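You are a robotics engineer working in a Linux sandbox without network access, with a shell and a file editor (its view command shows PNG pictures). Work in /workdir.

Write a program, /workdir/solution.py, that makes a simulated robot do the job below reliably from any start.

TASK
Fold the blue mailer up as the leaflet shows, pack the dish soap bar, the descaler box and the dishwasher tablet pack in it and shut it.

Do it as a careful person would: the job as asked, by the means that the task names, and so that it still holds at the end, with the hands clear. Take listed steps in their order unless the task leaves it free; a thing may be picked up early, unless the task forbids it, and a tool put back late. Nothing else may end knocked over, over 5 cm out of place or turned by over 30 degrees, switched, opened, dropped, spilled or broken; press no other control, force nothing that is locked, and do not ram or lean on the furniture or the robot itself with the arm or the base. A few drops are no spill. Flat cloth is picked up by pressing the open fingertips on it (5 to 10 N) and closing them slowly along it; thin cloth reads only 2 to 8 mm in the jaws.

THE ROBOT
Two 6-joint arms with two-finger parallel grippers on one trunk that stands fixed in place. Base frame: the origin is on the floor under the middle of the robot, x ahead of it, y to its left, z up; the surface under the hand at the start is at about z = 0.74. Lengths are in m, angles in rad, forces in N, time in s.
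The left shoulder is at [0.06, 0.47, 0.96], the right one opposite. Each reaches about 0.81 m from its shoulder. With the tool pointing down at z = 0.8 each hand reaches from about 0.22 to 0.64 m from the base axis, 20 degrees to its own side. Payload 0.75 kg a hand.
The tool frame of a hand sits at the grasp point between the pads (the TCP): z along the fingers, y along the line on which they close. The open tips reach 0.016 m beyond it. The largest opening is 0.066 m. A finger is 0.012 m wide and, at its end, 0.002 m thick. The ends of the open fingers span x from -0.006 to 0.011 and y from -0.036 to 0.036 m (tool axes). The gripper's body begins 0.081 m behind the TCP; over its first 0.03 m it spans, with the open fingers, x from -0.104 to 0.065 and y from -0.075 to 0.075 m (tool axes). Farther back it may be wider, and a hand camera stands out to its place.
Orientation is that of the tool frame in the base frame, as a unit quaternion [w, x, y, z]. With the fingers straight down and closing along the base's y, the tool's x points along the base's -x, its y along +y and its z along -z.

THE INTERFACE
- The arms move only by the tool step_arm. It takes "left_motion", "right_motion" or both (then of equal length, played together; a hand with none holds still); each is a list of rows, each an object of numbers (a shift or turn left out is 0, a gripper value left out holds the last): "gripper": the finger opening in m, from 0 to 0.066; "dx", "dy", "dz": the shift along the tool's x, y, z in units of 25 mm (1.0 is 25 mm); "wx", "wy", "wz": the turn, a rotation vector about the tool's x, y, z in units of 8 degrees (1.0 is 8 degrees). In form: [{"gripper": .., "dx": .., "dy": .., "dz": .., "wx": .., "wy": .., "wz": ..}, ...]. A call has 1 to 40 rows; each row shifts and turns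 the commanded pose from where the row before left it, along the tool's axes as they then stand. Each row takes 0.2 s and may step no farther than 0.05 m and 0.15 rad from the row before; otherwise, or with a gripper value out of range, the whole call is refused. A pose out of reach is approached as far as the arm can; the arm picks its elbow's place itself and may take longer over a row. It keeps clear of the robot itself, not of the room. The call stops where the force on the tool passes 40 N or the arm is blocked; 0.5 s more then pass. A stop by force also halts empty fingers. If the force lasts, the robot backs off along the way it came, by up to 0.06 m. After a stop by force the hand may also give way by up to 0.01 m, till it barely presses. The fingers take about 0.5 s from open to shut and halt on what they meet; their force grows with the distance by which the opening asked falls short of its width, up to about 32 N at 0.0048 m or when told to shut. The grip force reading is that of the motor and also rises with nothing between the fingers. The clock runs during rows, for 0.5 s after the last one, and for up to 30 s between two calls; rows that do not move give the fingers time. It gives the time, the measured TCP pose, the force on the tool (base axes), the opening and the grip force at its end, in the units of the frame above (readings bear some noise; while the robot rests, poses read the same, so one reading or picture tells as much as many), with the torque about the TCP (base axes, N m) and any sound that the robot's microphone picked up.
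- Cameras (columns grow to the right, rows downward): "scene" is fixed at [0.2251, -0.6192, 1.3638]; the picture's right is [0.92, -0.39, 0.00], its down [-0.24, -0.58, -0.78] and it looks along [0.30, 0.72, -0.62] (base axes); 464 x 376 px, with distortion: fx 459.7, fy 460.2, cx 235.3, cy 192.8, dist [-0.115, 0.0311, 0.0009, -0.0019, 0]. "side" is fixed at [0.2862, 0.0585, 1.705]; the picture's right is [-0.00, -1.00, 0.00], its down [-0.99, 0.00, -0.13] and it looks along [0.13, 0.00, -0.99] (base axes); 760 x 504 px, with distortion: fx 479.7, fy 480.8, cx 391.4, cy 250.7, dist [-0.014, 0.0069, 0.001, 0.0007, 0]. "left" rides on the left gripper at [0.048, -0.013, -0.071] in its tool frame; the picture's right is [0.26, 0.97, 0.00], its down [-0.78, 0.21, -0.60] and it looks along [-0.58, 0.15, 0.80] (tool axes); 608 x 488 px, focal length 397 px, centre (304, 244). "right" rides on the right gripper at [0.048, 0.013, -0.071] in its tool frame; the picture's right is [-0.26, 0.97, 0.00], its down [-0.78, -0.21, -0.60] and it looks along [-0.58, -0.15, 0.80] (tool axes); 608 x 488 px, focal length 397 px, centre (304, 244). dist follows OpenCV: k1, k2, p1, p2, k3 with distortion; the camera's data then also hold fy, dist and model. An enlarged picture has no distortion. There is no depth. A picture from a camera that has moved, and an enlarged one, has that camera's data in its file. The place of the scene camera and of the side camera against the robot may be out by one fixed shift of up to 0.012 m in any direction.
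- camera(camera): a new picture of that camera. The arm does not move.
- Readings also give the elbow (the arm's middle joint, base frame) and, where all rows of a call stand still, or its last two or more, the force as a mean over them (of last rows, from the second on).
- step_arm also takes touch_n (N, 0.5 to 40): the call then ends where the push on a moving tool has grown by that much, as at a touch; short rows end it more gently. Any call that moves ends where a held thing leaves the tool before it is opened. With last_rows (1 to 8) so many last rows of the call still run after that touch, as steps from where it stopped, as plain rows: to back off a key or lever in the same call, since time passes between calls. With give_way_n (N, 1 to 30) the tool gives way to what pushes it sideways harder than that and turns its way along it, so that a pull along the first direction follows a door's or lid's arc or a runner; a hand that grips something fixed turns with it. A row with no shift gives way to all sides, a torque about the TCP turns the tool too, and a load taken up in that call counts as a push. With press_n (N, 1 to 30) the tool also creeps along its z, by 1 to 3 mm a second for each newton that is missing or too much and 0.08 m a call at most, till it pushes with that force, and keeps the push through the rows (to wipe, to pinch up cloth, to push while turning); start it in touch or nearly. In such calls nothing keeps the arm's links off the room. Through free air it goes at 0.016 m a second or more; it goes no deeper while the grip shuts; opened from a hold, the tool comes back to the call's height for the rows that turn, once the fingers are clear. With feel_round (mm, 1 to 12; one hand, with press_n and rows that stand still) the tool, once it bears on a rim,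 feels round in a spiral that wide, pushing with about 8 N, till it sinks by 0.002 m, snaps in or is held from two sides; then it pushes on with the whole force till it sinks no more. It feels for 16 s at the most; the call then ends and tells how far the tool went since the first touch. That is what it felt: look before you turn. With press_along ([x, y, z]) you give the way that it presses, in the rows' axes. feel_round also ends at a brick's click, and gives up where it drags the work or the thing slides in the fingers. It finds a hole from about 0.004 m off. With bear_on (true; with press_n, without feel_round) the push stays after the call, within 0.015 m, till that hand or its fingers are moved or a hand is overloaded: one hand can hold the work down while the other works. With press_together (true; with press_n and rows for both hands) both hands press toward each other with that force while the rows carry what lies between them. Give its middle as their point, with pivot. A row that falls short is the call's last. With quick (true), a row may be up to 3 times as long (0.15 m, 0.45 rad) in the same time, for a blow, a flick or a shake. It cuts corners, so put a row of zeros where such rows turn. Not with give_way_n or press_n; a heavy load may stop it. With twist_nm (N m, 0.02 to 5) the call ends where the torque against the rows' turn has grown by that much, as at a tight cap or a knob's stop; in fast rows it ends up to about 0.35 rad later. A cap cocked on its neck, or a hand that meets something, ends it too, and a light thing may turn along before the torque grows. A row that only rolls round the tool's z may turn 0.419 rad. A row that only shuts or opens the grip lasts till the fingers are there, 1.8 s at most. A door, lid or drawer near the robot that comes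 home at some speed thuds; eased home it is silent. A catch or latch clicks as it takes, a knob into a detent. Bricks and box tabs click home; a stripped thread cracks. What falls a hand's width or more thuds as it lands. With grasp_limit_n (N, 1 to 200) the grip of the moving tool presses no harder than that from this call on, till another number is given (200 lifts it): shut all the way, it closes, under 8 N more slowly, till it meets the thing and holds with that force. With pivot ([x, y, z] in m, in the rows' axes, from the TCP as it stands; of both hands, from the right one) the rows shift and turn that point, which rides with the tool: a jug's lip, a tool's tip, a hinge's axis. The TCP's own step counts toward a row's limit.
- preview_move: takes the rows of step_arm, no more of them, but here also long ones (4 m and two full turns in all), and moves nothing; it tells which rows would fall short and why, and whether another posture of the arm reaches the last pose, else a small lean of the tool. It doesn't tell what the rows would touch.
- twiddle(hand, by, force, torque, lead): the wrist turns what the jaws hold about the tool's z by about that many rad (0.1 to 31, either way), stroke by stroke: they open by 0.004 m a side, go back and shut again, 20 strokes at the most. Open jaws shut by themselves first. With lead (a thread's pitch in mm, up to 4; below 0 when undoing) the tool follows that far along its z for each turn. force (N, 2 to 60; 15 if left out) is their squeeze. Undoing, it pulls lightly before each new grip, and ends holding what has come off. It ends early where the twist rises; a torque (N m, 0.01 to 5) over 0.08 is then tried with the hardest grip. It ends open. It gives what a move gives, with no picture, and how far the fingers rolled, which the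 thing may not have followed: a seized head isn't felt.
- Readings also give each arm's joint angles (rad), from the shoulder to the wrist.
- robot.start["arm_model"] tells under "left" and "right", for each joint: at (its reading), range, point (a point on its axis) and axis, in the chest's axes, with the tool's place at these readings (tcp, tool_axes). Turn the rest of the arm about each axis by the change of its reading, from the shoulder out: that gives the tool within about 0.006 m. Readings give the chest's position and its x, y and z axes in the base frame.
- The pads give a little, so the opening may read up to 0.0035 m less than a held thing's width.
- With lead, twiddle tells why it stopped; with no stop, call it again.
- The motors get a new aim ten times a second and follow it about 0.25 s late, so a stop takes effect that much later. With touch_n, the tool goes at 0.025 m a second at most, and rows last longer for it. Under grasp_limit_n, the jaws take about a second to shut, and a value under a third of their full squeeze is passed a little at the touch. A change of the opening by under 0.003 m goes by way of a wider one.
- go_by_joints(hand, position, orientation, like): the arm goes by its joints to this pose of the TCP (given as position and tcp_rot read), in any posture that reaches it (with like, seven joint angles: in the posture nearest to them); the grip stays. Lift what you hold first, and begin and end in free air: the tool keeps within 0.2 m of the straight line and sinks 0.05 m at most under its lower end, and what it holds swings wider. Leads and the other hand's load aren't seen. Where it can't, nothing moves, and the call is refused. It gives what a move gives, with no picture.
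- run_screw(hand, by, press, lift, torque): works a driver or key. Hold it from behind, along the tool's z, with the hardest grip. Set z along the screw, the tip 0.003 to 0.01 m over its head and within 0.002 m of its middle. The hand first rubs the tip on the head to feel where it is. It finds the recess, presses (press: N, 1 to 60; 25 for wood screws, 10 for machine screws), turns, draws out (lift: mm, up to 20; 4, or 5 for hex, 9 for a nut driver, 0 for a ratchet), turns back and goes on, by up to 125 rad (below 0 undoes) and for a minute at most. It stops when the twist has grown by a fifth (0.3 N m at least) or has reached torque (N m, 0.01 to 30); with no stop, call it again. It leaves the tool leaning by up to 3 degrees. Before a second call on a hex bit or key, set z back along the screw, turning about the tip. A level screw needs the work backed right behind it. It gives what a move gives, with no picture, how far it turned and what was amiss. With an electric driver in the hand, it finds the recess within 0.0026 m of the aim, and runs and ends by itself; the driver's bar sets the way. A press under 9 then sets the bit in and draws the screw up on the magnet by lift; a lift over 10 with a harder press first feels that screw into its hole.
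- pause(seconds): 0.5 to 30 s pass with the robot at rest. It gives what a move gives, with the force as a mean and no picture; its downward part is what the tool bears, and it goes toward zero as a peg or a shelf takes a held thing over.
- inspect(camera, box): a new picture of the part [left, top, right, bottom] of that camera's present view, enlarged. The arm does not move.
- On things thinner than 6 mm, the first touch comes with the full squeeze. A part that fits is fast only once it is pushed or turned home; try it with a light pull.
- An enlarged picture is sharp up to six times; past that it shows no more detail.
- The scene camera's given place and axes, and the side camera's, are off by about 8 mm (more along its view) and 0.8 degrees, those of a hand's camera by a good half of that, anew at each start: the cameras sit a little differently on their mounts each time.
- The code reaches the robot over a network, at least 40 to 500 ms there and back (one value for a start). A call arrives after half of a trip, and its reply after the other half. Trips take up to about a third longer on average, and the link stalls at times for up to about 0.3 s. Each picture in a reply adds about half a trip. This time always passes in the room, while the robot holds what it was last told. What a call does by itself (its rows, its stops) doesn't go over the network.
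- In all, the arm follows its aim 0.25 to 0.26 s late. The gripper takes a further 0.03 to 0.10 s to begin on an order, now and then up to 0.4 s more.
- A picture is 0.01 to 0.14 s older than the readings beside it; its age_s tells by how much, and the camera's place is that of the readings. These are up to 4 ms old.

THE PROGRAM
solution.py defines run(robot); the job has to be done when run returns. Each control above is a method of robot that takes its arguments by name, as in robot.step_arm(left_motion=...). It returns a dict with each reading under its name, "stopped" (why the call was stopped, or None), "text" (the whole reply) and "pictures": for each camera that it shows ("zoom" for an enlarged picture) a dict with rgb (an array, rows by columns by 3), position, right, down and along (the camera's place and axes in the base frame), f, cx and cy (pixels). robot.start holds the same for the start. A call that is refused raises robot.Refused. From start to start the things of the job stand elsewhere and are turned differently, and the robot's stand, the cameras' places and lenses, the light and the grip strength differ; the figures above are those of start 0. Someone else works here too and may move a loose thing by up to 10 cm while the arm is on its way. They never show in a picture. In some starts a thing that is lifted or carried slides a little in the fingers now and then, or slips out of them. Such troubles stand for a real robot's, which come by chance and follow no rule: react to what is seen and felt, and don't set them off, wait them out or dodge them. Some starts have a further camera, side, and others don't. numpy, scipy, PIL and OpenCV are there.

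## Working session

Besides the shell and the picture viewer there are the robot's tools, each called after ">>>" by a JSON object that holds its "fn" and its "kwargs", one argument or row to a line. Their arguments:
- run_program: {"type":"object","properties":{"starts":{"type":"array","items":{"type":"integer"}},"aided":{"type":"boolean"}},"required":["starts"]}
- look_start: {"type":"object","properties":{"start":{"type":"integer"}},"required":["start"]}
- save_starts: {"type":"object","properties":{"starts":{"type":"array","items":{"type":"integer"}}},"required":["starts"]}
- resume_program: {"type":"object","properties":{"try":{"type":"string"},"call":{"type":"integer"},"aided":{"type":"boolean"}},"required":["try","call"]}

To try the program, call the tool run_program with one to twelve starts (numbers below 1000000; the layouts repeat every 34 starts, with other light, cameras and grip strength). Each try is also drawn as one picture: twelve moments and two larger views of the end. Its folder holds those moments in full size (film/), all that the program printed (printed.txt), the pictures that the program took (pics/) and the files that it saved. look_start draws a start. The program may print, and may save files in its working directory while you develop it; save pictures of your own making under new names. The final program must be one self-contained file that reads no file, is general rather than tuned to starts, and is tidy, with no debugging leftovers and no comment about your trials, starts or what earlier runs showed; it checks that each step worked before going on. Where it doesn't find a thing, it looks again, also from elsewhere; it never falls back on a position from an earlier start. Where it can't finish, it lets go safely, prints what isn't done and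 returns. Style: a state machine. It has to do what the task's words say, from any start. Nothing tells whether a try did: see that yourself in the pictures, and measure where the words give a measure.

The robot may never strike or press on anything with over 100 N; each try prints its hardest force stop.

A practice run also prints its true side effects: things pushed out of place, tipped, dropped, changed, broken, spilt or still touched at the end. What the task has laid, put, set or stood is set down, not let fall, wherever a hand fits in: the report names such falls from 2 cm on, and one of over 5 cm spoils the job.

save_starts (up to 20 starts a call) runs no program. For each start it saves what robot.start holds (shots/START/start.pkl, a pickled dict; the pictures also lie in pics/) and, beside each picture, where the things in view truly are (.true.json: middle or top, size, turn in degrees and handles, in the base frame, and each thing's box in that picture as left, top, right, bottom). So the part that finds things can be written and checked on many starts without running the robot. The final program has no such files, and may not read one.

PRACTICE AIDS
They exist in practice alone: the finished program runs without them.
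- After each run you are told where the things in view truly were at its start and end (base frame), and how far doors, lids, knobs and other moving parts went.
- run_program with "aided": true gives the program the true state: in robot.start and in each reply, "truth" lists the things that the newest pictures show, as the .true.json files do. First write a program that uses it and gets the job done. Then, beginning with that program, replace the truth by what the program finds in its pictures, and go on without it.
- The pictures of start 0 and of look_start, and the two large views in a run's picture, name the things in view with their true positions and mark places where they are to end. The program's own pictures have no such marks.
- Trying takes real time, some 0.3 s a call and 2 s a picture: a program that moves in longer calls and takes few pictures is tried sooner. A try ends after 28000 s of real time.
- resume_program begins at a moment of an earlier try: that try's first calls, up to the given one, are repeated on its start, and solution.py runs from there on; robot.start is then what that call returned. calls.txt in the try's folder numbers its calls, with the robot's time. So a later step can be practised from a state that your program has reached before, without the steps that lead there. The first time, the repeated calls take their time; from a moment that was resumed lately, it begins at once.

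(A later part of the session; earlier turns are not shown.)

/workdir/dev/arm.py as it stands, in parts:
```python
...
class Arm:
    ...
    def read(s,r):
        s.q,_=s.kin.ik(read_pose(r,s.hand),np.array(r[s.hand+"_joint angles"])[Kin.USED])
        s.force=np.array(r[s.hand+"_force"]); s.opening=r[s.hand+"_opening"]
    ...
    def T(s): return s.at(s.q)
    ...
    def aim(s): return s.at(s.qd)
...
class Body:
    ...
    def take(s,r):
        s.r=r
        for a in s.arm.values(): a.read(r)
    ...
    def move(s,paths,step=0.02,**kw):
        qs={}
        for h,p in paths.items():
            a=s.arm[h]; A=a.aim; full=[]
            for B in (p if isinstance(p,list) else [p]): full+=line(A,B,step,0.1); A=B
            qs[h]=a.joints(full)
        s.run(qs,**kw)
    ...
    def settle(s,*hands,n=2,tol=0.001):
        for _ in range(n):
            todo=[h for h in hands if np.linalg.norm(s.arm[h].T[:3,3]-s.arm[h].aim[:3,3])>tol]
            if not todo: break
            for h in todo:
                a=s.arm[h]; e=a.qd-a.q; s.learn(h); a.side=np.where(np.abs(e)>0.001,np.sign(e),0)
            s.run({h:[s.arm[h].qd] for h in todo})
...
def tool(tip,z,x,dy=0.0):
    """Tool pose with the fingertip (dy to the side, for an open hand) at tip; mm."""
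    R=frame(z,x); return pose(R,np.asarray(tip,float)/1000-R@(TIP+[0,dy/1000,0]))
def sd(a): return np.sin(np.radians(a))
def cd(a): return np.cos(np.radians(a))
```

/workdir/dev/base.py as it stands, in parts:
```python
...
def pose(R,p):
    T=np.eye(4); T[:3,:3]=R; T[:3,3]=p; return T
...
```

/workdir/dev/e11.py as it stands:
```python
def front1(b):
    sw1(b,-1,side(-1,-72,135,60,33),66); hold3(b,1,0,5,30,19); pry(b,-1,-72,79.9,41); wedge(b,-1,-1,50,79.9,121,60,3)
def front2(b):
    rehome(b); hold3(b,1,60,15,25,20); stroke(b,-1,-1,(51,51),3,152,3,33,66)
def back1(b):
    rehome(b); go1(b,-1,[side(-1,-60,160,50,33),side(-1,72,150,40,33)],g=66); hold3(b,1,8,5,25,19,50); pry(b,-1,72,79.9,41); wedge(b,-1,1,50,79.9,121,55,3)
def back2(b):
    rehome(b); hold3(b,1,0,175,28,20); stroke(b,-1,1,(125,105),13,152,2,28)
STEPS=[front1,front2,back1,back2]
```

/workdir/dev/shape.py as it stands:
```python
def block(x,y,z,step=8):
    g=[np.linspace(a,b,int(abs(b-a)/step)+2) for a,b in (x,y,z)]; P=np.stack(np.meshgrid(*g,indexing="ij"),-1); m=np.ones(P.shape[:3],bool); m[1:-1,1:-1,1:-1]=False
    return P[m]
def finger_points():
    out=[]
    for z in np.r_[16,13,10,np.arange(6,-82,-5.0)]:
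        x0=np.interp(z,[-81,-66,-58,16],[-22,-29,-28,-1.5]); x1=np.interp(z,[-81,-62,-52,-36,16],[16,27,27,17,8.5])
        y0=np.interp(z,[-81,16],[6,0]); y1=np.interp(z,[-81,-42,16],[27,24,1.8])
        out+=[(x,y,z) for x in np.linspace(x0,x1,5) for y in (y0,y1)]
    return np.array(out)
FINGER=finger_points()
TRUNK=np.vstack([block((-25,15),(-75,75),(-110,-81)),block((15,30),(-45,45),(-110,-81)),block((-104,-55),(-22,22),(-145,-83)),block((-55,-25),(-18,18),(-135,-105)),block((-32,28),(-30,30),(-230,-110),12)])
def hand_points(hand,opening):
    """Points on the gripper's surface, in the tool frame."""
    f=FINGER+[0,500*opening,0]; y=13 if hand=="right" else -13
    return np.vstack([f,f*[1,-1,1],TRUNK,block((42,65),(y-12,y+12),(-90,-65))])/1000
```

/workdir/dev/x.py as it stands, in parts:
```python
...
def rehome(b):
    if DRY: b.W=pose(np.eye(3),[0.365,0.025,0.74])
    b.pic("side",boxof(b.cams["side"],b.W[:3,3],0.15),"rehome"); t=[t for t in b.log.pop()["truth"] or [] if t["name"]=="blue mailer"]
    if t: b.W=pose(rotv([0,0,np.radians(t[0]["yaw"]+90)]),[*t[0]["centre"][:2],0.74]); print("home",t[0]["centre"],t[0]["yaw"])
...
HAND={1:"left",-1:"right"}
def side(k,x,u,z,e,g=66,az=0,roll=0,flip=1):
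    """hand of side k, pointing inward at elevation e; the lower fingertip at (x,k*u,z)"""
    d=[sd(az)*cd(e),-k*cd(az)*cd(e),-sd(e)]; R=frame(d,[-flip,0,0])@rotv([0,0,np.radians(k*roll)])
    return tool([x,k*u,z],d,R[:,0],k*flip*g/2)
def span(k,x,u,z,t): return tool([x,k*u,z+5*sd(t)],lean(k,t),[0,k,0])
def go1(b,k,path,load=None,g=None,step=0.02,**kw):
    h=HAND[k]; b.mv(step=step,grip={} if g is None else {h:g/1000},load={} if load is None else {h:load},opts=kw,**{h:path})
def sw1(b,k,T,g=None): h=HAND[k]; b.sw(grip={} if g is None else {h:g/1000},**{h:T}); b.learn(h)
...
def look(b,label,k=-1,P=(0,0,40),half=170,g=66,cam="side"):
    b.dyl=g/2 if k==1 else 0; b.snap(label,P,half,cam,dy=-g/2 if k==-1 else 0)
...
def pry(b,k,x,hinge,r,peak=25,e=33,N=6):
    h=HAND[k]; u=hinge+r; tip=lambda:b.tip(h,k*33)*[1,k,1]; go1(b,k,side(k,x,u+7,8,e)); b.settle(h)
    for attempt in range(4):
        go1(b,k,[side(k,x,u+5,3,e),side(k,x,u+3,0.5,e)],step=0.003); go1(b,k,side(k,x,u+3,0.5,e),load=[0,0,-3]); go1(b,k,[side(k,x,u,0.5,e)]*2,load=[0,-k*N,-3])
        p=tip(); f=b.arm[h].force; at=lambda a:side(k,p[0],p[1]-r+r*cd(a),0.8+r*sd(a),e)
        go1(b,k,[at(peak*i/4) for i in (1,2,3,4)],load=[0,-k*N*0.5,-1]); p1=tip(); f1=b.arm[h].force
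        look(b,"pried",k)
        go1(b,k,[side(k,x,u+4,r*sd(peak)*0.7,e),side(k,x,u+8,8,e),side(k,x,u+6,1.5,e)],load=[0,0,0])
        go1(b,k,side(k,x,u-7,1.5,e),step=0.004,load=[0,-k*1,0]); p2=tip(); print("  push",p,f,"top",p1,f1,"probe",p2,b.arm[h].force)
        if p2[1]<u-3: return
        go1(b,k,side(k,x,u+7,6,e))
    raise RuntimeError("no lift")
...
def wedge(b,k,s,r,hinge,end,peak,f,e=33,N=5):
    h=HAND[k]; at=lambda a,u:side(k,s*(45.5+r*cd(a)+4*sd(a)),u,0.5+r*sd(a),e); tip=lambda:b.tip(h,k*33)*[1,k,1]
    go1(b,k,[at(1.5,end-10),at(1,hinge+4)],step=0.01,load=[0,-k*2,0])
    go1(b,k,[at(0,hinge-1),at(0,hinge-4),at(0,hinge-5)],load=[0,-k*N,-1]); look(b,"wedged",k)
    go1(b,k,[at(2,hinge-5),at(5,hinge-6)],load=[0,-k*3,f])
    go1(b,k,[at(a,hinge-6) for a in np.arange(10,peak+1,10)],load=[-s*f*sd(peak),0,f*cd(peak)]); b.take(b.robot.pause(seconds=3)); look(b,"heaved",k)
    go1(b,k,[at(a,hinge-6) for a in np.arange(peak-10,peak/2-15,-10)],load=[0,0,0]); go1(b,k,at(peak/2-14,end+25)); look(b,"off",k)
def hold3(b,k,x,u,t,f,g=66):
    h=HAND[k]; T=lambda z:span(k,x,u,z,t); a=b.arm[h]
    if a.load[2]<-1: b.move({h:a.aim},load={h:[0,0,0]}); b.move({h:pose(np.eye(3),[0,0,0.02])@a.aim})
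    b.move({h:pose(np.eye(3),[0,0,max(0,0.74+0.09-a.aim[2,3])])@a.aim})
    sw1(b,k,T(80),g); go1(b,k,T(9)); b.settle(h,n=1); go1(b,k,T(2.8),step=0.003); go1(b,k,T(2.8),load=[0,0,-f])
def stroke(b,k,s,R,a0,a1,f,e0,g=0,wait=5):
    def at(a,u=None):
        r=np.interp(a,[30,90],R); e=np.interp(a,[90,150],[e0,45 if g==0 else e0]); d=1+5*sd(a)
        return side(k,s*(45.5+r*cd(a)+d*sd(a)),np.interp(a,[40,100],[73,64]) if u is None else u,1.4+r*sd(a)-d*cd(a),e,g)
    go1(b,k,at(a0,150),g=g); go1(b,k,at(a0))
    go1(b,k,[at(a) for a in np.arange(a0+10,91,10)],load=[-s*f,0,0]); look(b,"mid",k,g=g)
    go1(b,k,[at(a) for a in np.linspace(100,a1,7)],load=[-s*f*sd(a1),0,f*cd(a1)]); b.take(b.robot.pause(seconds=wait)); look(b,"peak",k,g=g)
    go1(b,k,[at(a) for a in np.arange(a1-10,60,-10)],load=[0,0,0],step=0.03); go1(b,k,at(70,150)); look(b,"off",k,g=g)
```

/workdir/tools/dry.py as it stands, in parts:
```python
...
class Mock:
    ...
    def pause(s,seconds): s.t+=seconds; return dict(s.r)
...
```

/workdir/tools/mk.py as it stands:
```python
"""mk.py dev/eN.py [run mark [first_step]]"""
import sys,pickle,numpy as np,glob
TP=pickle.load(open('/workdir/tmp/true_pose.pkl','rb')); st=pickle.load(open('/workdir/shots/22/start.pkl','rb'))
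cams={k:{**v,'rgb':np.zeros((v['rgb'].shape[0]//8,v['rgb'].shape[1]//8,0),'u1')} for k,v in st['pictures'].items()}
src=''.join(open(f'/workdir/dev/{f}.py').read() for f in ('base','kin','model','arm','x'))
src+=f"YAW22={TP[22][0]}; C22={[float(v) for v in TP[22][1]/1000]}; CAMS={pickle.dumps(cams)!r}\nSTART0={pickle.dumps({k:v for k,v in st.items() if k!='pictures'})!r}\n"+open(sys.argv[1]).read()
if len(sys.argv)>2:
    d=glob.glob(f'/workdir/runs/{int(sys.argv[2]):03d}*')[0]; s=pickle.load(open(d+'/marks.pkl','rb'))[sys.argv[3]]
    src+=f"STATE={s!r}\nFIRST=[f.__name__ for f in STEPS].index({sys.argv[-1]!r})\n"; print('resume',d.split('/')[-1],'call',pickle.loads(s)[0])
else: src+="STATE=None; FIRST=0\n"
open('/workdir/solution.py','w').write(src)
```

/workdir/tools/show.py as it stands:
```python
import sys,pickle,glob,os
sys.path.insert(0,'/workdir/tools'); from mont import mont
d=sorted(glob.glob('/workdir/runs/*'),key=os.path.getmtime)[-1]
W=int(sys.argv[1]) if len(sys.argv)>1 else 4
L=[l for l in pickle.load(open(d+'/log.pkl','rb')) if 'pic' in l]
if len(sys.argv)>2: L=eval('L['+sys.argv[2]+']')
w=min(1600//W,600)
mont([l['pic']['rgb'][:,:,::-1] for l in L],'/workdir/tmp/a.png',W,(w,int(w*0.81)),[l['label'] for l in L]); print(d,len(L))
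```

>>> {"fn": "resume_program", "kwargs": {
  "try": "021_start22",
  "call": 19,
  "aided": true
}}

```text
start 22: the program ran to its end; ended at 71 s after 37 calls; force stops 1, the hardest at 40 N; side effects: parcel is still touched; picture: runs/025_start22/film.png
truly, at the start (base frame, m): blue mailer middle [0.305, 0.025, 0.741], turned -91.0 degrees; dish soap bar middle [0.287, 0.337, 0.749], turned -31.0 degrees; blue mailer inside top [0.309, 0.025, 0.743], turned -91.0 degrees; descaler box middle [0.521, 0.192, 0.748], turned -110.0 degrees; dishwasher tablet pack middle [0.476, -0.189, 0.748], turned -54.0 degrees; vent tube middle [0.442, 0.425, 0.8], turned -90.0 degrees; vent tube middle [0.372, 0.425, 0.8], turned -90.0 degrees; vent tube middle [0.512, 0.425, 0.8], turned -90.0 degrees; blue mailer right wall top middle [0.303, -0.125, 0.741], turned to -0.0 degrees (shut 90.0, open 0.0); blue mailer right outer wall middle [0.304, -0.09, 0.741], turned to -0.0 degrees (shut 90.0, open 0.0); blue mailer right back ear middle [0.379, -0.075, 0.741], turned to 0.0 degrees (shut 90.0, open 0.0); blue mailer right inner wall middle [0.303, -0.159, 0.741], turned to -0.0 degrees (shut 90.0, open 0.0); blue mailer right front ear middle [0.229, -0.074, 0.741], turned to -0.0 degrees (shut 90.0, open 0.0); blue mailer right lid wing middle [0.456, -0.071, 0.741], turned to 0.0 degrees (shut 90.0, open 0.0); blue mailer back wall middle [0.382, 0.024, 0.741], turned to -0.0 degrees (shut 90.0, open 0.0); blue mailer front wall middle [0.228, 0.026, 0.741], turned to 0.0 degrees (shut 90.0, open 0.0)
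truly, at the end (base frame, m): blue mailer middle [0.361, 0.024, 0.741], turned -91.0 degrees; dish soap bar middle [0.287, 0.337, 0.749], turned -31.0 degrees; blue mailer inside top [0.365, 0.024, 0.743], turned -91.0 degrees; descaler box middle [0.521, 0.192, 0.748], turned -110.0 degrees; dishwasher tablet pack middle [0.258, -0.302, 0.748], turned 0.0 degrees; blue mailer back wall middle [0.439, 0.024, 0.741], turned to 0.0 degrees (shut 90.0, open 0.0); blue mailer right front ear middle [0.294, -0.074, 0.763], turned to 13.8 degrees (shut 90.0, open 0.0); blue mailer left back ear middle [0.438, 0.123, 0.742], turned to 0.2 degrees (shut 90.0, open 0.0); blue mailer right outer wall middle [0.36, -0.091, 0.742], turned to 0.0 degrees (shut 90.0, open 0.0); blue mailer lid middle [0.514, 0.023, 0.742], turned to -0.0 degrees (shut 90.0, open 0.0); blue mailer right wall top middle [0.36, -0.126, 0.742], turned to 0.6 degrees (shut 90.0, open 0.0); blue mailer right inner wall middle [0.36, -0.16, 0.742], turned to -0.0 degrees (shut 90.0, open 0.0); blue mailer left outer wall middle [0.362, 0.139, 0.742], turned to 0.0 degrees (shut 90.0, open 0.0); blue mailer right back ear middle [0.436, -0.076, 0.742], turned to 0.1 degrees (shut 90.0, open 0.0); blue mailer left lid wing middle [0.514, 0.118, 0.742], turned to 0.0 degrees (shut 90.0, open 0.0); blue mailer front wall middle [0.291, 0.025, 0.76], turned to 36.3 degrees (shut 90.0, open 0.0)
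truly, parts that move: blue mailer right wall top turns from 90 (shut) to 0 (open) degrees: -0 at the start, -0 to 0.7 on the way, 0.6 at the end; blue mailer right outer wall turns from 90 (shut) to 0 (open) degrees: -0 at the start, -0 to -0 on the way, 0 at the end; blue mailer right back ear turns from 90 (shut) to 0 (open) degrees: 0 at the start, 0 to 0.1 on the way, 0.1 at the end; blue mailer right inner wall turns from 90 (shut) to 0 (open) degrees: -0 at the start, -0 to -0 on the way, -0 at the end; blue mailer right front ear turns from 90 (shut) to 0 (open) degrees: -0 at the start, -0 to 31.1 on the way, 13.8 at the end; blue mailer right lid wing turns from 90 (shut) to 0 (open) degrees: 0 at the start, 0 to 0 on the way, 0 at the end; blue mailer back wall turns from 90 (shut) to 0 (open) degrees: -0 at the start, -0 to -0 on the way, 0 at the end; blue mailer front wall turns from 90 (shut) to 0 (open) degrees: 0 at the start, 0 to 69.1 on the way, 36.3 at the end
pried L -0 4 6 / -0 -2 21 R -71 -116 17 / 1 -5 -2 | M[0 0 1] y-1 t0 Rfront ear=24
  push [-70.3 120.1   0.4] [ -0.9 -11.3   9.2] top [-70.7 116.   17.2] [ 0.6 -4.8 -1.5] probe [-72.6 113.1   0.9] [-1.8 -2.4  2.1]
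wedged L -0 4 6 / -1 -2 22 R -95 -75 0 / -2 -13 9 | M[0 0 1] y-1 t0 Rfront ear=28 front=6
heaved L -0 5 6 / -0 -1 21 R -68 -78 39 / -3 -2 -6 | M[0 1 1] y-1 t0 Rfront ear=29 front=69
off L -0 5 6 / -1 -2 21 R -93 -144 15 / 1 2 -2 | M[0 1 1] y-1 t0 Rfront ear=14 front=36
home [0.361, 0.026, 0.741] -91.0
STOP stopped in row 3 (right hand): the force on the tool passed its limit at 40 N (the readings are from after the stop); the commanded pose is now the measured one
ERR stopped
marks {'front1': 19, 'front2': 45}
```

```bash
cd /workdir; sed -i 's/(51,51),3,152/(51,51),12,152/' dev/e11.py
python3 tools/mk.py dev/e11.py 25 front2 && python3 tools/dry.py
```

```text
resume 025_start22 call 45

dry ok 47 calls 77 s
```

>>> {"fn": "resume_program", "kwargs": {
  "try": "025_start22",
  "call": 45,
  "aided": true
}}

```text
start 22: the program ran to its end; ended at 144 s after 68 calls; force stops 0; side effects: parcel left inner is still touched; picture: runs/026_start22/film.png
truly, at the start (base frame, m): blue mailer middle [0.305, 0.025, 0.741], turned -91.0 degrees; dish soap bar middle [0.287, 0.337, 0.749], turned -31.0 degrees; blue mailer inside top [0.309, 0.025, 0.743], turned -91.0 degrees; descaler box middle [0.521, 0.192, 0.748], turned -110.0 degrees; dishwasher tablet pack middle [0.476, -0.189, 0.748], turned -54.0 degrees; vent tube middle [0.442, 0.425, 0.8], turned -90.0 degrees; vent tube middle [0.372, 0.425, 0.8], turned -90.0 degrees; vent tube middle [0.512, 0.425, 0.8], turned -90.0 degrees; blue mailer right wall top middle [0.303, -0.125, 0.741], turned to -0.0 degrees (shut 90.0, open 0.0); blue mailer right outer wall middle [0.304, -0.09, 0.741], turned to -0.0 degrees (shut 90.0, open 0.0); blue mailer right back ear middle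 [0.379, -0.075, 0.741], turned to 0.0 degrees (shut 90.0, open 0.0); blue mailer right inner wall middle [0.303, -0.159, 0.741], turned to -0.0 degrees (shut 90.0, open 0.0); blue mailer right front ear middle [0.229, -0.074, 0.741], turned to -0.0 degrees (shut 90.0, open 0.0); blue mailer right lid wing middle [0.456, -0.071, 0.741], turned to 0.0 degrees (shut 90.0, open 0.0); blue mailer back wall middle [0.382, 0.024, 0.741], turned to -0.0 degrees (shut 90.0, open 0.0); blue mailer front wall middle [0.228, 0.026, 0.741], turned to 0.0 degrees (shut 90.0, open 0.0)
truly, at the end (base frame, m): blue mailer middle [0.367, 0.025, 0.742], turned -86.0 degrees; dish soap bar middle [0.287, 0.337, 0.749], turned -31.0 degrees; blue mailer inside top [0.371, 0.026, 0.743], turned -86.0 degrees; descaler box middle [0.519, 0.206, 0.748], turned -109.0 degrees; dishwasher tablet pack middle [0.258, -0.302, 0.748], turned 0.0 degrees; blue mailer left inner wall middle [0.353, 0.208, 0.741], turned to 0.5 degrees (shut 90.0, open 0.0); blue mailer left wall top middle [0.356, 0.175, 0.741], turned to -0.4 degrees (shut 90.0, open 0.0); blue mailer left outer wall middle [0.358, 0.14, 0.742], turned to -0.1 degrees (shut 90.0, open 0.0); blue mailer left front ear middle [0.306, 0.12, 0.77], turned to -0.6 degrees (shut 90.0, open 0.0); blue mailer left back ear middle [0.435, 0.13, 0.742], turned to 1.3 degrees (shut 90.0, open 0.0); blue mailer right back ear middle [0.45, -0.068, 0.743], turned to 4.1 degrees (shut 90.0, open 0.0); blue mailer right lid wing middle [0.526, -0.057, 0.742], turned to 0.1 degrees (shut 90.0, open 0.0); blue mailer right wall top middle [0.379, -0.124, 0.742], turned to 0.8 degrees (shut 90.0, open 0.0); blue mailer right inner wall middle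 [0.382, -0.158, 0.742], turned to -0.0 degrees (shut 90.0, open 0.0); blue mailer right outer wall middle [0.376, -0.089, 0.742], turned to 0.0 degrees (shut 90.0, open 0.0); blue mailer left lid wing middle [0.511, 0.131, 0.742], turned to 0.7 degrees (shut 90.0, open 0.0)
truly, parts that move: blue mailer right wall top turns from 90 (shut) to 0 (open) degrees: -0 at the start, -0 to 0.9 on the way, 0.8 at the end; blue mailer right outer wall turns from 90 (shut) to 0 (open) degrees: -0 at the start, -0 to 0.1 on the way, 0 at the end; blue mailer right back ear turns from 90 (shut) to 0 (open) degrees: 0 at the start, 0 to 21.7 on the way, 4.1 at the end; blue mailer right inner wall turns from 90 (shut) to 0 (open) degrees: -0 at the start, -0 to -0 on the way, -0 at the end; blue mailer right front ear turns from 90 (shut) to 0 (open) degrees: -0 at the start, -6.5 to 30.3 on the way, 3.3 at the end; blue mailer right lid wing turns from 90 (shut) to 0 (open) degrees: 0 at the start, 0 to 0.1 on the way, 0.1 at the end; blue mailer back wall turns from 90 (shut) to 0 (open) degrees: -0 at the start, -0 to 0.2 on the way, -0 at the end; blue mailer front wall turns from 90 (shut) to 0 (open) degrees: 0 at the start, 0 to 141.2 on the way, 75.2 at the end
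home [0.361, 0.025, 0.741] -91.0
mid L 60 13 5 / 2 -5 21 R -51 -73 46 / -5 -4 -2 | M[0 0 1] y-1 t0 Rfront ear=17 front=94
peak L 66 22 5 / 2 1 25 R -3 -62 35 / -15 -14 20 | Lfront ear=-13 M[8 6 1] y4 t0 Rfront ear=-6 front=141
off L 66 21 5 / 2 -1 25 R -66 -147 49 / 2 3 -3 | M[8 6 1] y4 t0 Rfront ear=4 front=82
home [0.369, 0.031, 0.741] -86.0
pried L 12 6 5 / -1 -0 24 R 75 -121 16 / 0 -5 -3 | M[-2 -4  1] y4 t0 Rback ear=22 Rfront ear=4 front=82
  push [ 75.4 124.2   0.9] [-0.7 -9.7  2.9] top [ 75.5 121.4  15.7] [ 0.3 -5.4 -2.8] probe [ 72.9 111.2   3.6] [-3.4 -3.1  2.8]
wedged L 12 6 5 / -1 -0 23 R 80 -53 4 / -4 -4 2 | M[-2 -4  1] y5 t0 Rback ear=4 Rfront ear=4 front=82
heaved L 12 6 5 / -2 -0 24 R 71 -62 42 / 4 2 -2 | M[-2 -4  1] y5 t0 Rback ear=4 Rfront ear=4 front=82
off L 12 6 5 / -1 1 24 R 98 -147 12 / 3 3 -2 | M[-2 -4  1] y5 t0 Rback ear=4 Rfront ear=4 front=82
home [0.367, 0.027, 0.741] -85.0
mid L 0 175 5 / -3 2 26 R 57 -59 105 / 4 3 -2 | M[ 1 -2  2] y5 t0 Rback ear=4 Rfront ear=4
peak L 0 175 5 / -1 1 25 R -49 -63 49 / 2 -0 1 | M[ 0 -2  2] y4 t0 Rback ear=4 Rfront ear=3 front=75
off L 0 175 5 / -2 2 25 R 91 -150 105 / 4 2 -2 | M[ 0 -2  2] y4 t0 Rback ear=4
marks {'front2': 45, 'back1': 64, 'back2': 94, 'end': 113}
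```

```bash
cd /workdir; python3 tools/show.py 3 0:3; ls runs/026_start22/film
```

```text
/workdir/runs/026_start22 3
00_28s.png
01_39s.png
02_45s.png
03_58s.png
04_69s.png
05_81s.png
06_88s.png
07_98s.png
08_111s.png
09_124s.png
10_132s.png
11_144s.png
```

View /workdir/tmp/a.png

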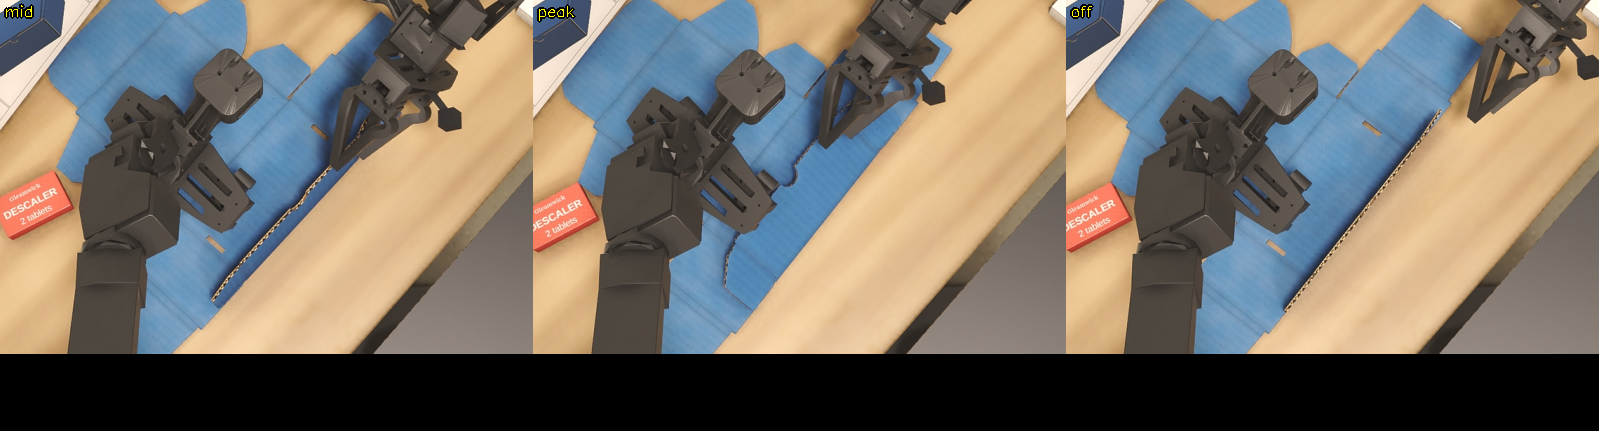

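```bash
cd /workdir; python3 - <<'E'
s=open('/workdir/dev/x.py').read()
s=s.replace("""        look(b,"pried",k)
""","""        u=max(u,p[1]+1); look(b,"pried",k)
""")
s=s.replace("[side(k,x,u+4,r*sd(peak)*0.7,e),side(k,x,u+8,8,e),side(k,x,u+6,1.5,e)]","[side(k,x,u+5,r*sd(peak)*0.7,e),side(k,x,u+10,8,e),side(k,x,u+7,1.5,e)]")
s=s.replace("if p2[1]<u-3: return","if p2[1]<u-3 and p2[2]<2.4: return")
open('/workdir/dev/x.py','w').write(s)
E
cat > dev/e11.py <<'E'
def front2(b):
    hold3(b,1,68,15,25,20); rehome(b); stroke(b,-1,-1,(55,50),12,152,3,33,66)
def back1(b):
    go1(b,-1,[side(-1,-60,160,50,33),side(-1,72,150,40,33)],g=66); hold3(b,1,8,5,25,19,50); rehome(b); pry(b,-1,72,79.9,41); wedge(b,-1,1,50,79.9,121,55,3)
def back2(b):
    hold3(b,1,0,175,28,20); rehome(b); stroke(b,-1,1,(125,105),13,152,2,28)
STEPS=[front2,back1,back2]
E
python3 tools/mk.py dev/e11.py 25 front2 && python3 tools/dry.py
```

```text
resume 025_start22 call 45

dry ok 47 calls 77 s
```

>>> {"fn": "resume_program", "kwargs": {
  "try": "025_start22",
  "call": 45,
  "aided": true
}}

```text
start 22: the program ran to its end; ended at 145 s after 67 calls; force stops 0; side effects: parcel left inner is still touched; picture: runs/027_start22/film.png
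truly, at the start (base frame, m): blue mailer middle [0.305, 0.025, 0.741], turned -91.0 degrees; dish soap bar middle [0.287, 0.337, 0.749], turned -31.0 degrees; blue mailer inside top [0.309, 0.025, 0.743], turned -91.0 degrees; descaler box middle [0.521, 0.192, 0.748], turned -110.0 degrees; dishwasher tablet pack middle [0.476, -0.189, 0.748], turned -54.0 degrees; vent tube middle [0.442, 0.425, 0.8], turned -90.0 degrees; vent tube middle [0.372, 0.425, 0.8], turned -90.0 degrees; vent tube middle [0.512, 0.425, 0.8], turned -90.0 degrees; blue mailer right wall top middle [0.303, -0.125, 0.741], turned to -0.0 degrees (shut 90.0, open 0.0); blue mailer right outer wall middle [0.304, -0.09, 0.741], turned to -0.0 degrees (shut 90.0, open 0.0); blue mailer right back ear middle [0.379, -0.075, 0.741], turned to 0.0 degrees (shut 90.0, open 0.0); blue mailer right inner wall middle [0.303, -0.159, 0.741], turned to -0.0 degrees (shut 90.0, open 0.0); blue mailer right front ear middle [0.229, -0.074, 0.741], turned to -0.0 degrees (shut 90.0, open 0.0); blue mailer right lid wing middle [0.456, -0.071, 0.741], turned to 0.0 degrees (shut 90.0, open 0.0); blue mailer back wall middle [0.382, 0.024, 0.741], turned to -0.0 degrees (shut 90.0, open 0.0); blue mailer front wall middle [0.228, 0.026, 0.741], turned to 0.0 degrees (shut 90.0, open 0.0)
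truly, at the end (base frame, m): blue mailer middle [0.363, 0.026, 0.742], turned -87.0 degrees; dish soap bar middle [0.287, 0.337, 0.749], turned -31.0 degrees; blue mailer inside top [0.367, 0.026, 0.743], turned -87.0 degrees; descaler box middle [0.519, 0.209, 0.748], turned -108.0 degrees; dishwasher tablet pack middle [0.258, -0.302, 0.748], turned 0.0 degrees; blue mailer left inner wall middle [0.352, 0.209, 0.741], turned to 0.8 degrees (shut 90.0, open 0.0); blue mailer left wall top middle [0.354, 0.175, 0.741], turned to -0.5 degrees (shut 90.0, open 0.0); blue mailer left outer wall middle [0.356, 0.141, 0.742], turned to -0.5 degrees (shut 90.0, open 0.0); blue mailer left front ear middle [0.304, 0.122, 0.771], turned to -0.5 degrees (shut 90.0, open 0.0); blue mailer left back ear middle [0.43, 0.13, 0.753], turned to 1.3 degrees (shut 90.0, open 0.0); blue mailer right lid wing middle [0.512, -0.06, 0.78], turned to -0.4 degrees (shut 90.0, open 0.0); blue mailer right back ear middle [0.438, -0.067, 0.762], turned to 29.6 degrees (shut 90.0, open 0.0); blue mailer right wall top middle [0.372, -0.124, 0.742], turned to -0.6 degrees (shut 90.0, open 0.0); blue mailer right inner wall middle [0.374, -0.158, 0.742], turned to -0.4 degrees (shut 90.0, open 0.0); blue mailer right outer wall middle [0.369, -0.089, 0.742], turned to 0.6 degrees (shut 90.0, open 0.0); blue mailer left lid wing middle [0.501, 0.129, 0.781], turned to 0.6 degrees (shut 90.0, open 0.0)
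truly, parts that move: blue mailer right wall top turns from 90 (shut) to 0 (open) degrees: -0 at the start, -0.6 to 0.9 on the way, -0.6 at the end; blue mailer right outer wall turns from 90 (shut) to 0 (open) degrees: -0 at the start, -2 to 0.6 on the way, 0.6 at the end; blue mailer right back ear turns from 90 (shut) to 0 (open) degrees: 0 at the start, 0 to 55.1 on the way, 29.6 at the end; blue mailer right inner wall turns from 90 (shut) to 0 (open) degrees: -0 at the start, -0.4 to 0.3 on the way, -0.4 at the end; blue mailer right front ear turns from 90 (shut) to 0 (open) degrees: -0 at the start, -4.1 to 23 on the way, 6.5 at the end; blue mailer right lid wing turns from 90 (shut) to 0 (open) degrees: 0 at the start, -0.6 to 3 on the way, -0.4 at the end; blue mailer back wall turns from 90 (shut) to 0 (open) degrees: -0 at the start, -0 to 60.5 on the way, 18.5 at the end; blue mailer front wall turns from 90 (shut) to 0 (open) degrees: 0 at the start, 0 to 139.9 on the way, 77.4 at the end
home [0.362, 0.024, 0.741] -90.0
mid L 66 13 6 / 2 -3 23 R -51 -74 47 / -6 -6 -0 | M[0 0 3] y-1 t2 Rfront ear=22 back=2 front=94
peak L 76 24 5 / 1 3 26 R -3 -62 34 / -12 -13 19 | Lfront ear=-10 M[11  9  1] y4 t0 Rfront ear=-4 front=140
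off L 76 24 6 / 1 2 27 R -67 -147 49 / 2 1 -3 | M[11  9  1] y4 t0 Rfront ear=7 front=81
home [0.37, 0.027, 0.741] -86.0
pried L 4 2 5 / -1 1 22 R 75 -117 16 / 0 -4 -2 | M[0 0 1] y5 t0 Rback ear=21 Rfront ear=7 front=81
  push [ 74.8 120.1   0.6] [ -2.5 -11.9   6.8] top [ 74.7 117.   15.7] [ 0.3 -4.2 -2.1] probe [ 72.9 112.4   1.7] [-2.7 -2.4  0.8]
wedged L 5 2 5 / -1 1 24 R 97 -73 1 / -3 -11 3 | M[0 1 1] y5 t0 Rback ear=27 Rfront ear=7 back=7 front=81
heaved L 5 2 6 / -2 0 23 R 78 -72 33 / 6 2 -7 | M[1 1 2] y6 t1 Rback ear=25 Rfront ear=6 back=57 front=81
off L 5 2 5 / -0 -0 23 R 97 -143 12 / 4 3 -3 | M[1 1 1] y6 t0 Rback ear=12 Rfront ear=6 back=27 front=81
home [0.367, 0.027, 0.742] -85.0
mid L 5 174 5 / -0 -0 22 R 69 -69 108 / 7 2 -2 | Linner=6 Louter=3 Ltop=6 M[-7  5 38] y4 t16 Rback ear=22 back=60
peak L 3 176 5 / -2 4 26 R -26 -85 48 / 6 -11 3 | Linner=4 Louter=3 Ltop=5 M[-51   4  29] y-10 t12 Rback ear=55 back=31
off L 7 176 5 / 0 -0 21 R 91 -149 107 / 4 1 -2 | M[-4 -1  2] y3 t0 Rback ear=30
marks {'front2': 45, 'back1': 64, 'back2': 93, 'end': 112}
```

```bash
cd /workdir; grep -H "=1[3-7][0-9]" runs/0[01]*/printed.txt | cut -c1-220; python3 tools/show.py 3 '[0,1,2,7,8,9]' 2>/dev/null || python3 tools/show.py 5
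```

```text
runs/015_start22/printed.txt:at140 L -71 46 3 / -1 4 15 R -69 -56 22 / -2 -3 2 | M[2 2 2] y2 t0 Rfront ear=139
runs/015_start22/printed.txt:at160 L -71 46 3 / -2 5 15 R -69 -50 11 / -2 -3 1 | M[2 2 2] y2 t0 Rfront ear=162
/workdir/runs/027_start22 10
```

View /workdir/tmp/a.png

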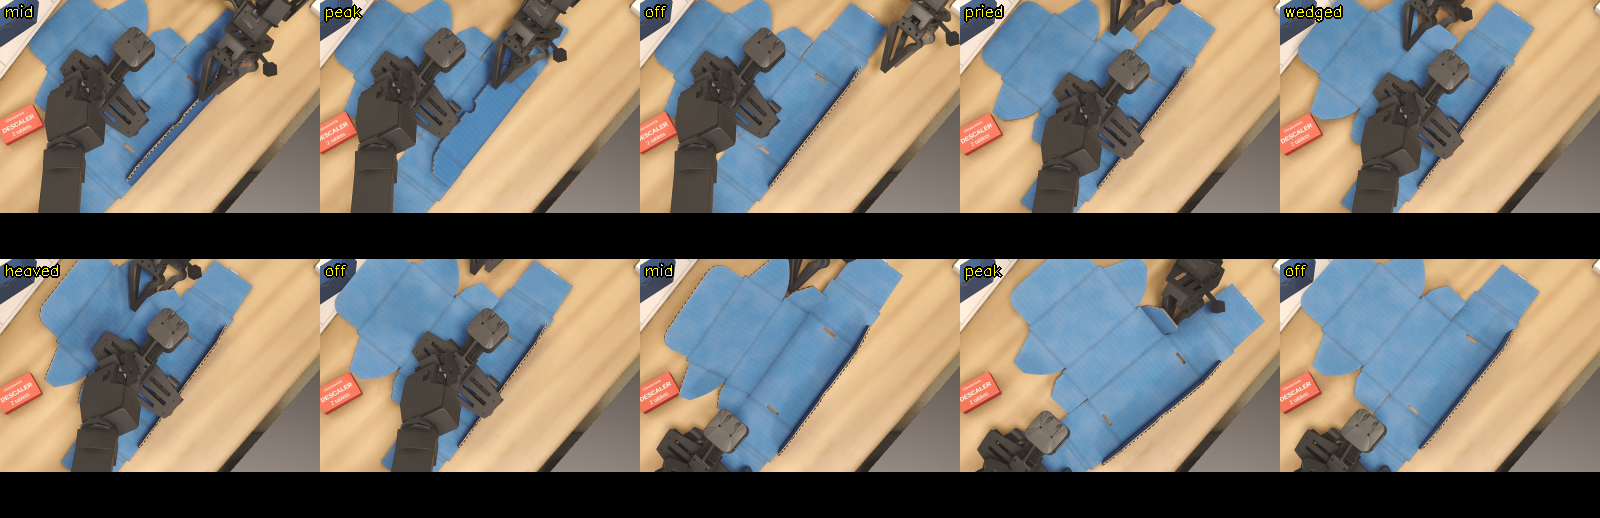

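```bash
cd /workdir
python3 - <<'E'
s=open('/workdir/dev/x.py').read()
i=s.index("def hold3("); j=s.index("def stroke(")
s=s[:i]+'''def hold3(b,k,T,f,g=66):
    h=HAND[k]; a=b.arm[h]
    if a.load[2]<-1: b.move({h:a.aim},load={h:[0,0,0]}); b.move({h:pose(np.eye(3),[0,0,0.012])@a.aim})
    up=pose(np.eye(3),[0,0,max(0,0.74+0.04-a.aim[2,3])])@a.aim; near=np.linalg.norm(a.aim[:3,3]-(b.W@T(0))[:3,3])<0.06
    if near: b.move({h:[up,b.W@T(25)]},grip={h:g/1000})
    else:
        b.move({h:pose(np.eye(3),[0,0,max(0,0.74+0.11-a.aim[2,3])])@a.aim}); sw1(b,k,T(95),g)
    go1(b,k,T(9)); b.settle(h,n=1); go1(b,k,T(2.8),step=0.003); go1(b,k,T(2.8),load=[0,0,-f])
def hB(k,x,u,t): return lambda z:tool([x,k*u,z+5*sd(t)],[sd(t),0,-cd(t)],[1,0,0])
def hC(k,x,u,t): return lambda z:span(k,x,u,z,t)
def stroke(b,k,s,R,a0,a1,f,e0,g=0,wait=4):
    def at(a,u=None):
        r=np.interp(a,[30,140],R); e=np.interp(a,[90,150],[e0,40 if g==0 else e0]); d=1+5*sd(a)
        return side(k,s*(45.5+r*cd(a)+d*sd(a)),np.interp(a,[40,100],[73,64]) if u is None else u,1.4+r*sd(a)-d*cd(a),e,g)
    go1(b,k,at(a0,150),g=g); go1(b,k,at(a0))
    go1(b,k,[at(a) for a in np.arange(a0+10,91,10)],load=[-s*f,0,0]); look(b,"mid",k,g=g)
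    go1(b,k,[at(a) for a in np.linspace(100,a1,5)],load=[-s*f*sd(a1),0,f*cd(a1)]); b.take(b.robot.pause(seconds=wait)); look(b,"peak",k,g=g)
    go1(b,k,[at(a) for a in np.arange(a1-10,a1*0.55-25,-10)],load=[0,0,0],step=0.03); go1(b,k,at(a1*0.55-20,150)); look(b,"off",k,g=g)
'''
open('/workdir/dev/x.py','w').write(s)
E
cat > dev/e11.py <<'E'
def back1(b):
    sw1(b,-1,side(-1,72,135,60,33),66); hold3(b,1,hB(1,0,5,28),19); pry(b,-1,72,79.9,41); wedge(b,-1,1,50,79.9,121,50,3); stroke(b,-1,1,(125,115),13,105,1.5,28)
def front1(b):
    go1(b,-1,[side(-1,60,170,60,33),side(-1,-72,150,40,33)],g=66); hold3(b,1,hB(1,8,12,8),19); rehome(b); pry(b,-1,-72,79.9,41); wedge(b,-1,-1,50,79.9,121,90,3)
def front2(b):
    hold3(b,1,hB(1,32,12,5),20); rehome(b); stroke(b,-1,-1,(55,50),30,140,3,33,66)
def back2(b):
    hold3(b,1,hC(1,0,175,28),20); rehome(b); go1(b,-1,side(-1,60,170,80,28,0),g=0); stroke(b,-1,1,(140,120),40,146,1.5,28)
STEPS=[back1,front1,front2,back2]
E
python3 tools/mk.py dev/e11.py 21 hold back1 && python3 tools/dry.py
```

```text
resume 021_start22 call 19

dry ok 71 calls 124 s  call 43 ['front1:404', 'wedge:379'] gap 1 plate 33 low 3
  call 44 ['front1:404', 'wedge:380'] gap 1 plate 42 low 3
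  call 55 ['front2:406', 'stroke:397'] gap 1 plate 86 low 3
  call 56 ['front2:406', 'stroke:398'] gap 1 plate 52 low 3
```

```bash
cd /workdir; cat > dev/e11.py <<'E'
def back1(b):
    sw1(b,-1,side(-1,72,135,60,33),66); hold3(b,1,hB(1,0,5,28),19); pry(b,-1,72,79.9,41); wedge(b,-1,1,50,79.9,121,50,3); stroke(b,-1,1,(125,115),13,105,1.5,28)
def front1(b):
    go1(b,-1,[side(-1,60,170,60,33),side(-1,-72,150,40,33)],g=66); hold3(b,1,hB(1,8,12,8),19); rehome(b); pry(b,-1,-72,79.9,41); wedge(b,-1,-1,50,79.9,121,55,3); stroke(b,-1,-1,(54,50),14,100,3,33,26)
def front2(b):
    hold3(b,1,hB(1,32,20,5),20); rehome(b); stroke(b,-1,-1,(55,50),30,140,3,30,26)
def back2(b):
    hold3(b,1,hC(1,0,175,28),20); rehome(b); go1(b,-1,side(-1,60,170,80,28,0),g=0); stroke(b,-1,1,(140,120),40,146,1.5,28)
STEPS=[back1,front1,front2,back2]
E
python3 tools/mk.py dev/e11.py 21 hold back1 && python3 tools/dry.py
```

```text
resume 021_start22 call 19

dry ok 77 calls 136 s  call 48 ['front1:404', 'stroke:396'] gap 6 plate 32 low 3
  call 49 ['front1:404', 'stroke:397'] gap 3 plate 65 low 3
  call 50 ['front1:404', 'stroke:398'] gap 2 plate 39 low 3
  call 61 ['front2:406', 'stroke:397'] gap 14 plate 86 low 3
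  call 62 ['front2:406', 'stroke:398'] gap 14 plate 52 low 3
```

>>> {"fn": "resume_program", "kwargs": {
  "try": "021_start22",
  "call": 19,
  "aided": true
}}

```text
start 22: the program ran to its end; ended at 184 s after 122 calls; force stops 0; side effects: parcel left inner is still touched; picture: runs/028_start22/film.png
truly, at the start (base frame, m): blue mailer middle [0.305, 0.025, 0.741], turned -91.0 degrees; dish soap bar middle [0.287, 0.337, 0.749], turned -31.0 degrees; blue mailer inside top [0.309, 0.025, 0.743], turned -91.0 degrees; descaler box middle [0.521, 0.192, 0.748], turned -110.0 degrees; dishwasher tablet pack middle [0.476, -0.189, 0.748], turned -54.0 degrees; vent tube middle [0.442, 0.425, 0.8], turned -90.0 degrees; vent tube middle [0.372, 0.425, 0.8], turned -90.0 degrees; vent tube middle [0.512, 0.425, 0.8], turned -90.0 degrees; blue mailer right wall top middle [0.303, -0.125, 0.741], turned to -0.0 degrees (shut 90.0, open 0.0); blue mailer right outer wall middle [0.304, -0.09, 0.741], turned to -0.0 degrees (shut 90.0, open 0.0); blue mailer right back ear middle [0.379, -0.075, 0.741], turned to 0.0 degrees (shut 90.0, open 0.0); blue mailer right inner wall middle [0.303, -0.159, 0.741], turned to -0.0 degrees (shut 90.0, open 0.0); blue mailer right front ear middle [0.229, -0.074, 0.741], turned to -0.0 degrees (shut 90.0, open 0.0); blue mailer right lid wing middle [0.456, -0.071, 0.741], turned to 0.0 degrees (shut 90.0, open 0.0); blue mailer back wall middle [0.382, 0.024, 0.741], turned to -0.0 degrees (shut 90.0, open 0.0); blue mailer front wall middle [0.228, 0.026, 0.741], turned to 0.0 degrees (shut 90.0, open 0.0)
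truly, at the end (base frame, m): blue mailer middle [0.375, 0.032, 0.742], turned -80.0 degrees; dish soap bar middle [0.287, 0.337, 0.749], turned -31.0 degrees; blue mailer inside top [0.379, 0.033, 0.743], turned -80.0 degrees; descaler box middle [0.521, 0.194, 0.748], turned -110.0 degrees; dishwasher tablet pack middle [0.258, -0.302, 0.748], turned 0.0 degrees; blue mailer left inner wall middle [0.344, 0.213, 0.741], turned to 0.5 degrees (shut 90.0, open 0.0); blue mailer left wall top middle [0.349, 0.18, 0.741], turned to -0.4 degrees (shut 90.0, open 0.0); blue mailer left outer wall middle [0.356, 0.146, 0.742], turned to -0.1 degrees (shut 90.0, open 0.0); blue mailer left front ear middle [0.306, 0.122, 0.771], turned to -1.4 degrees (shut 90.0, open 0.0); blue mailer left back ear middle [0.431, 0.143, 0.751], turned to 0.4 degrees (shut 90.0, open 0.0); blue mailer right lid wing middle [0.531, -0.032, 0.787], turned to 37.7 degrees (shut 90.0, open 0.0); blue mailer right back ear middle [0.464, -0.053, 0.755], turned to 13.0 degrees (shut 90.0, open 0.0); blue mailer left lid wing middle [0.503, 0.151, 0.774], turned to 1.0 degrees (shut 90.0, open 0.0); blue mailer right inner wall middle [0.407, -0.149, 0.742], turned to -0.1 degrees (shut 90.0, open 0.0); blue mailer right wall top middle [0.401, -0.115, 0.742], turned to 1.2 degrees (shut 90.0, open 0.0); blue mailer right outer wall middle [0.395, -0.081, 0.742], turned to 0.1 degrees (shut 90.0, open 0.0)
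truly, parts that move: blue mailer right wall top turns from 90 (shut) to 0 (open) degrees: -0 at the start, -0 to 3.5 on the way, 1.2 at the end; blue mailer right outer wall turns from 90 (shut) to 0 (open) degrees: -0 at the start, -2.6 to 0.7 on the way, 0.1 at the end; blue mailer right back ear turns from 90 (shut) to 0 (open) degrees: 0 at the start, -0.1 to 32 on the way, 13 at the end; blue mailer right inner wall turns from 90 (shut) to 0 (open) degrees: -0 at the start, -0.1 to -0 on the way, -0.1 at the end; blue mailer right front ear turns from 90 (shut) to 0 (open) degrees: -0 at the start, -0 to 33.2 on the way, 11.8 at the end; blue mailer right lid wing turns from 90 (shut) to 0 (open) degrees: 0 at the start, 0 to 38 on the way, 37.7 at the end; blue mailer back wall turns from 90 (shut) to 0 (open) degrees: -0 at the start, -0 to 46.8 on the way, 17.6 at the end; blue mailer front wall turns from 90 (shut) to 0 (open) degrees: 0 at the start, 0 to 135.1 on the way, 77.4 at the end
.8 112.4   1. ] [-3.1 -2.2  0.8]
wedged L 3 5 6 / 3 -1 25 R 96 -77 1 / -6 -13 5 | M[0 2 1] y0 t0 Rback ear=30 back=3 lid=-3
heaved L 1 5 6 / 3 -2 25 R 79 -78 30 / 6 -1 -9 | M[-2  1  2] y-1 t0 Rback ear=27 back=47
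off L 1 5 6 / 4 -3 25 R 96 -144 10 / 2 2 -3 | M[-1  2  1] y0 t0 Rback ear=13 back=21
mid L 1 7 6 / 3 -0 27 R 58 -62 119 / 2 2 -3 | M[2 4 1] y5 t0 Rback ear=13 Rwing=38 back=17
peak L 1 7 6 / 2 -0 27 R 12 -61 116 / 3 2 -2 | M[2 4 1] y5 t0 Rback ear=13 Rwing=38 back=17
off L 1 7 6 / 2 0 26 R 146 -148 76 / 3 1 -3 | M[1 4 1] y5 t0 Rback ear=13 Rwing=38 back=17
home [0.366, 0.026, 0.741] -86.0
pried L 4 10 3 / 2 1 23 R -72 -118 14 / 0 -6 -2 | M[0 0 1] y4 t0 Rback ear=13 Rfront ear=20 back=17
  push [-71.5 120.5   0.5] [ -2.  -11.5   8.7] top [-71.6 117.8  14. ] [ 0.4 -5.5 -2.1] probe [-72.  120.4   0.3] [ -5.1 -11.3   8.8]
pried L 4 10 3 / 1 1 24 R -80 -107 18 / 0 0 -5 | M[0 0 1] y4 t0 Rback ear=13 Rfront ear=33 back=17 front=2
  push [-76.7 114.8   0.3] [-0.8 -2.2  2.2] top [-80.1 107.   17.8] [ 0.4  0.  -5.4] probe [-72.1 112.6   2.4] [-0.8 -2.7  1.7]
wedged L 4 10 3 / 2 2 23 R -96 -74 1 / -1 -10 2 | M[0 0 1] y4 t0 Rback ear=13 Rfront ear=28 back=17 front=7
heaved L 4 10 3 / 2 1 23 R -74 -77 37 / -2 -1 -6 | M[0 1 1] y4 t0 Rback ear=13 Rfront ear=29 back=17 front=62
off L 4 10 3 / 2 1 24 R -94 -143 13 / 2 2 -2 | M[0 1 1] y4 t0 Rback ear=13 Rfront ear=14 back=17 front=32
mid L 4 11 3 / 2 1 23 R -49 -73 48 / -7 -6 -1 | M[0 1 1] y4 t0 Rback ear=13 Rfront ear=21 back=17 front=95
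peak L 9 14 4 / 3 1 24 R -39 -72 48 / -10 -12 5 | M[5 4 1] y7 t0 Rback ear=13 Rfront ear=27 back=17 front=95
off L 8 14 4 / 2 1 24 R -89 -147 30 / 1 2 -3 | M[5 5 1] y7 t0 Rback ear=13 Rfront ear=14 back=17 front=54
home [0.371, 0.029, 0.741] -83.0
mid L 28 16 3 / 2 4 25 R -45 -72 52 / -8 -6 3 | M[0 0 2] y7 t0 Rback ear=13 Rfront ear=16 back=18 front=101
peak L 35 20 3 / 5 -1 24 R -7 -69 40 / -10 -10 10 | Lfront ear=-2 M[7 3 1] y11 t0 Rback ear=13 Rtop=2 back=18 front=135
off L 34 20 3 / 3 1 25 R -77 -150 44 / 3 1 -3 | M[7 3 1] y11 t0 Rback ear=13 Rfront ear=12 back=18 front=78
home [0.376, 0.032, 0.742] -80.0
mid L 3 172 5 / 1 -0 22 R 46 -59 130 / 5 3 -2 | M[0 0 2] y10 t0 Rback ear=13 Rfront ear=12 Rwing=38 back=18
peak L 3 172 5 / 1 -1 22 R -54 -64 69 / 1 -0 2 | M[-1  0  2] y10 t0 Rback ear=13 Rfront ear=12 front=77
off L 3 172 5 / 2 -1 23 R 120 -150 118 / 6 2 -2 | M[-1  0  2] y10 t0 Rback ear=13 Rwing=38
marks {'back1': 19, 'front1': 56, 'front2': 103, 'back2': 121, 'end': 141}
```

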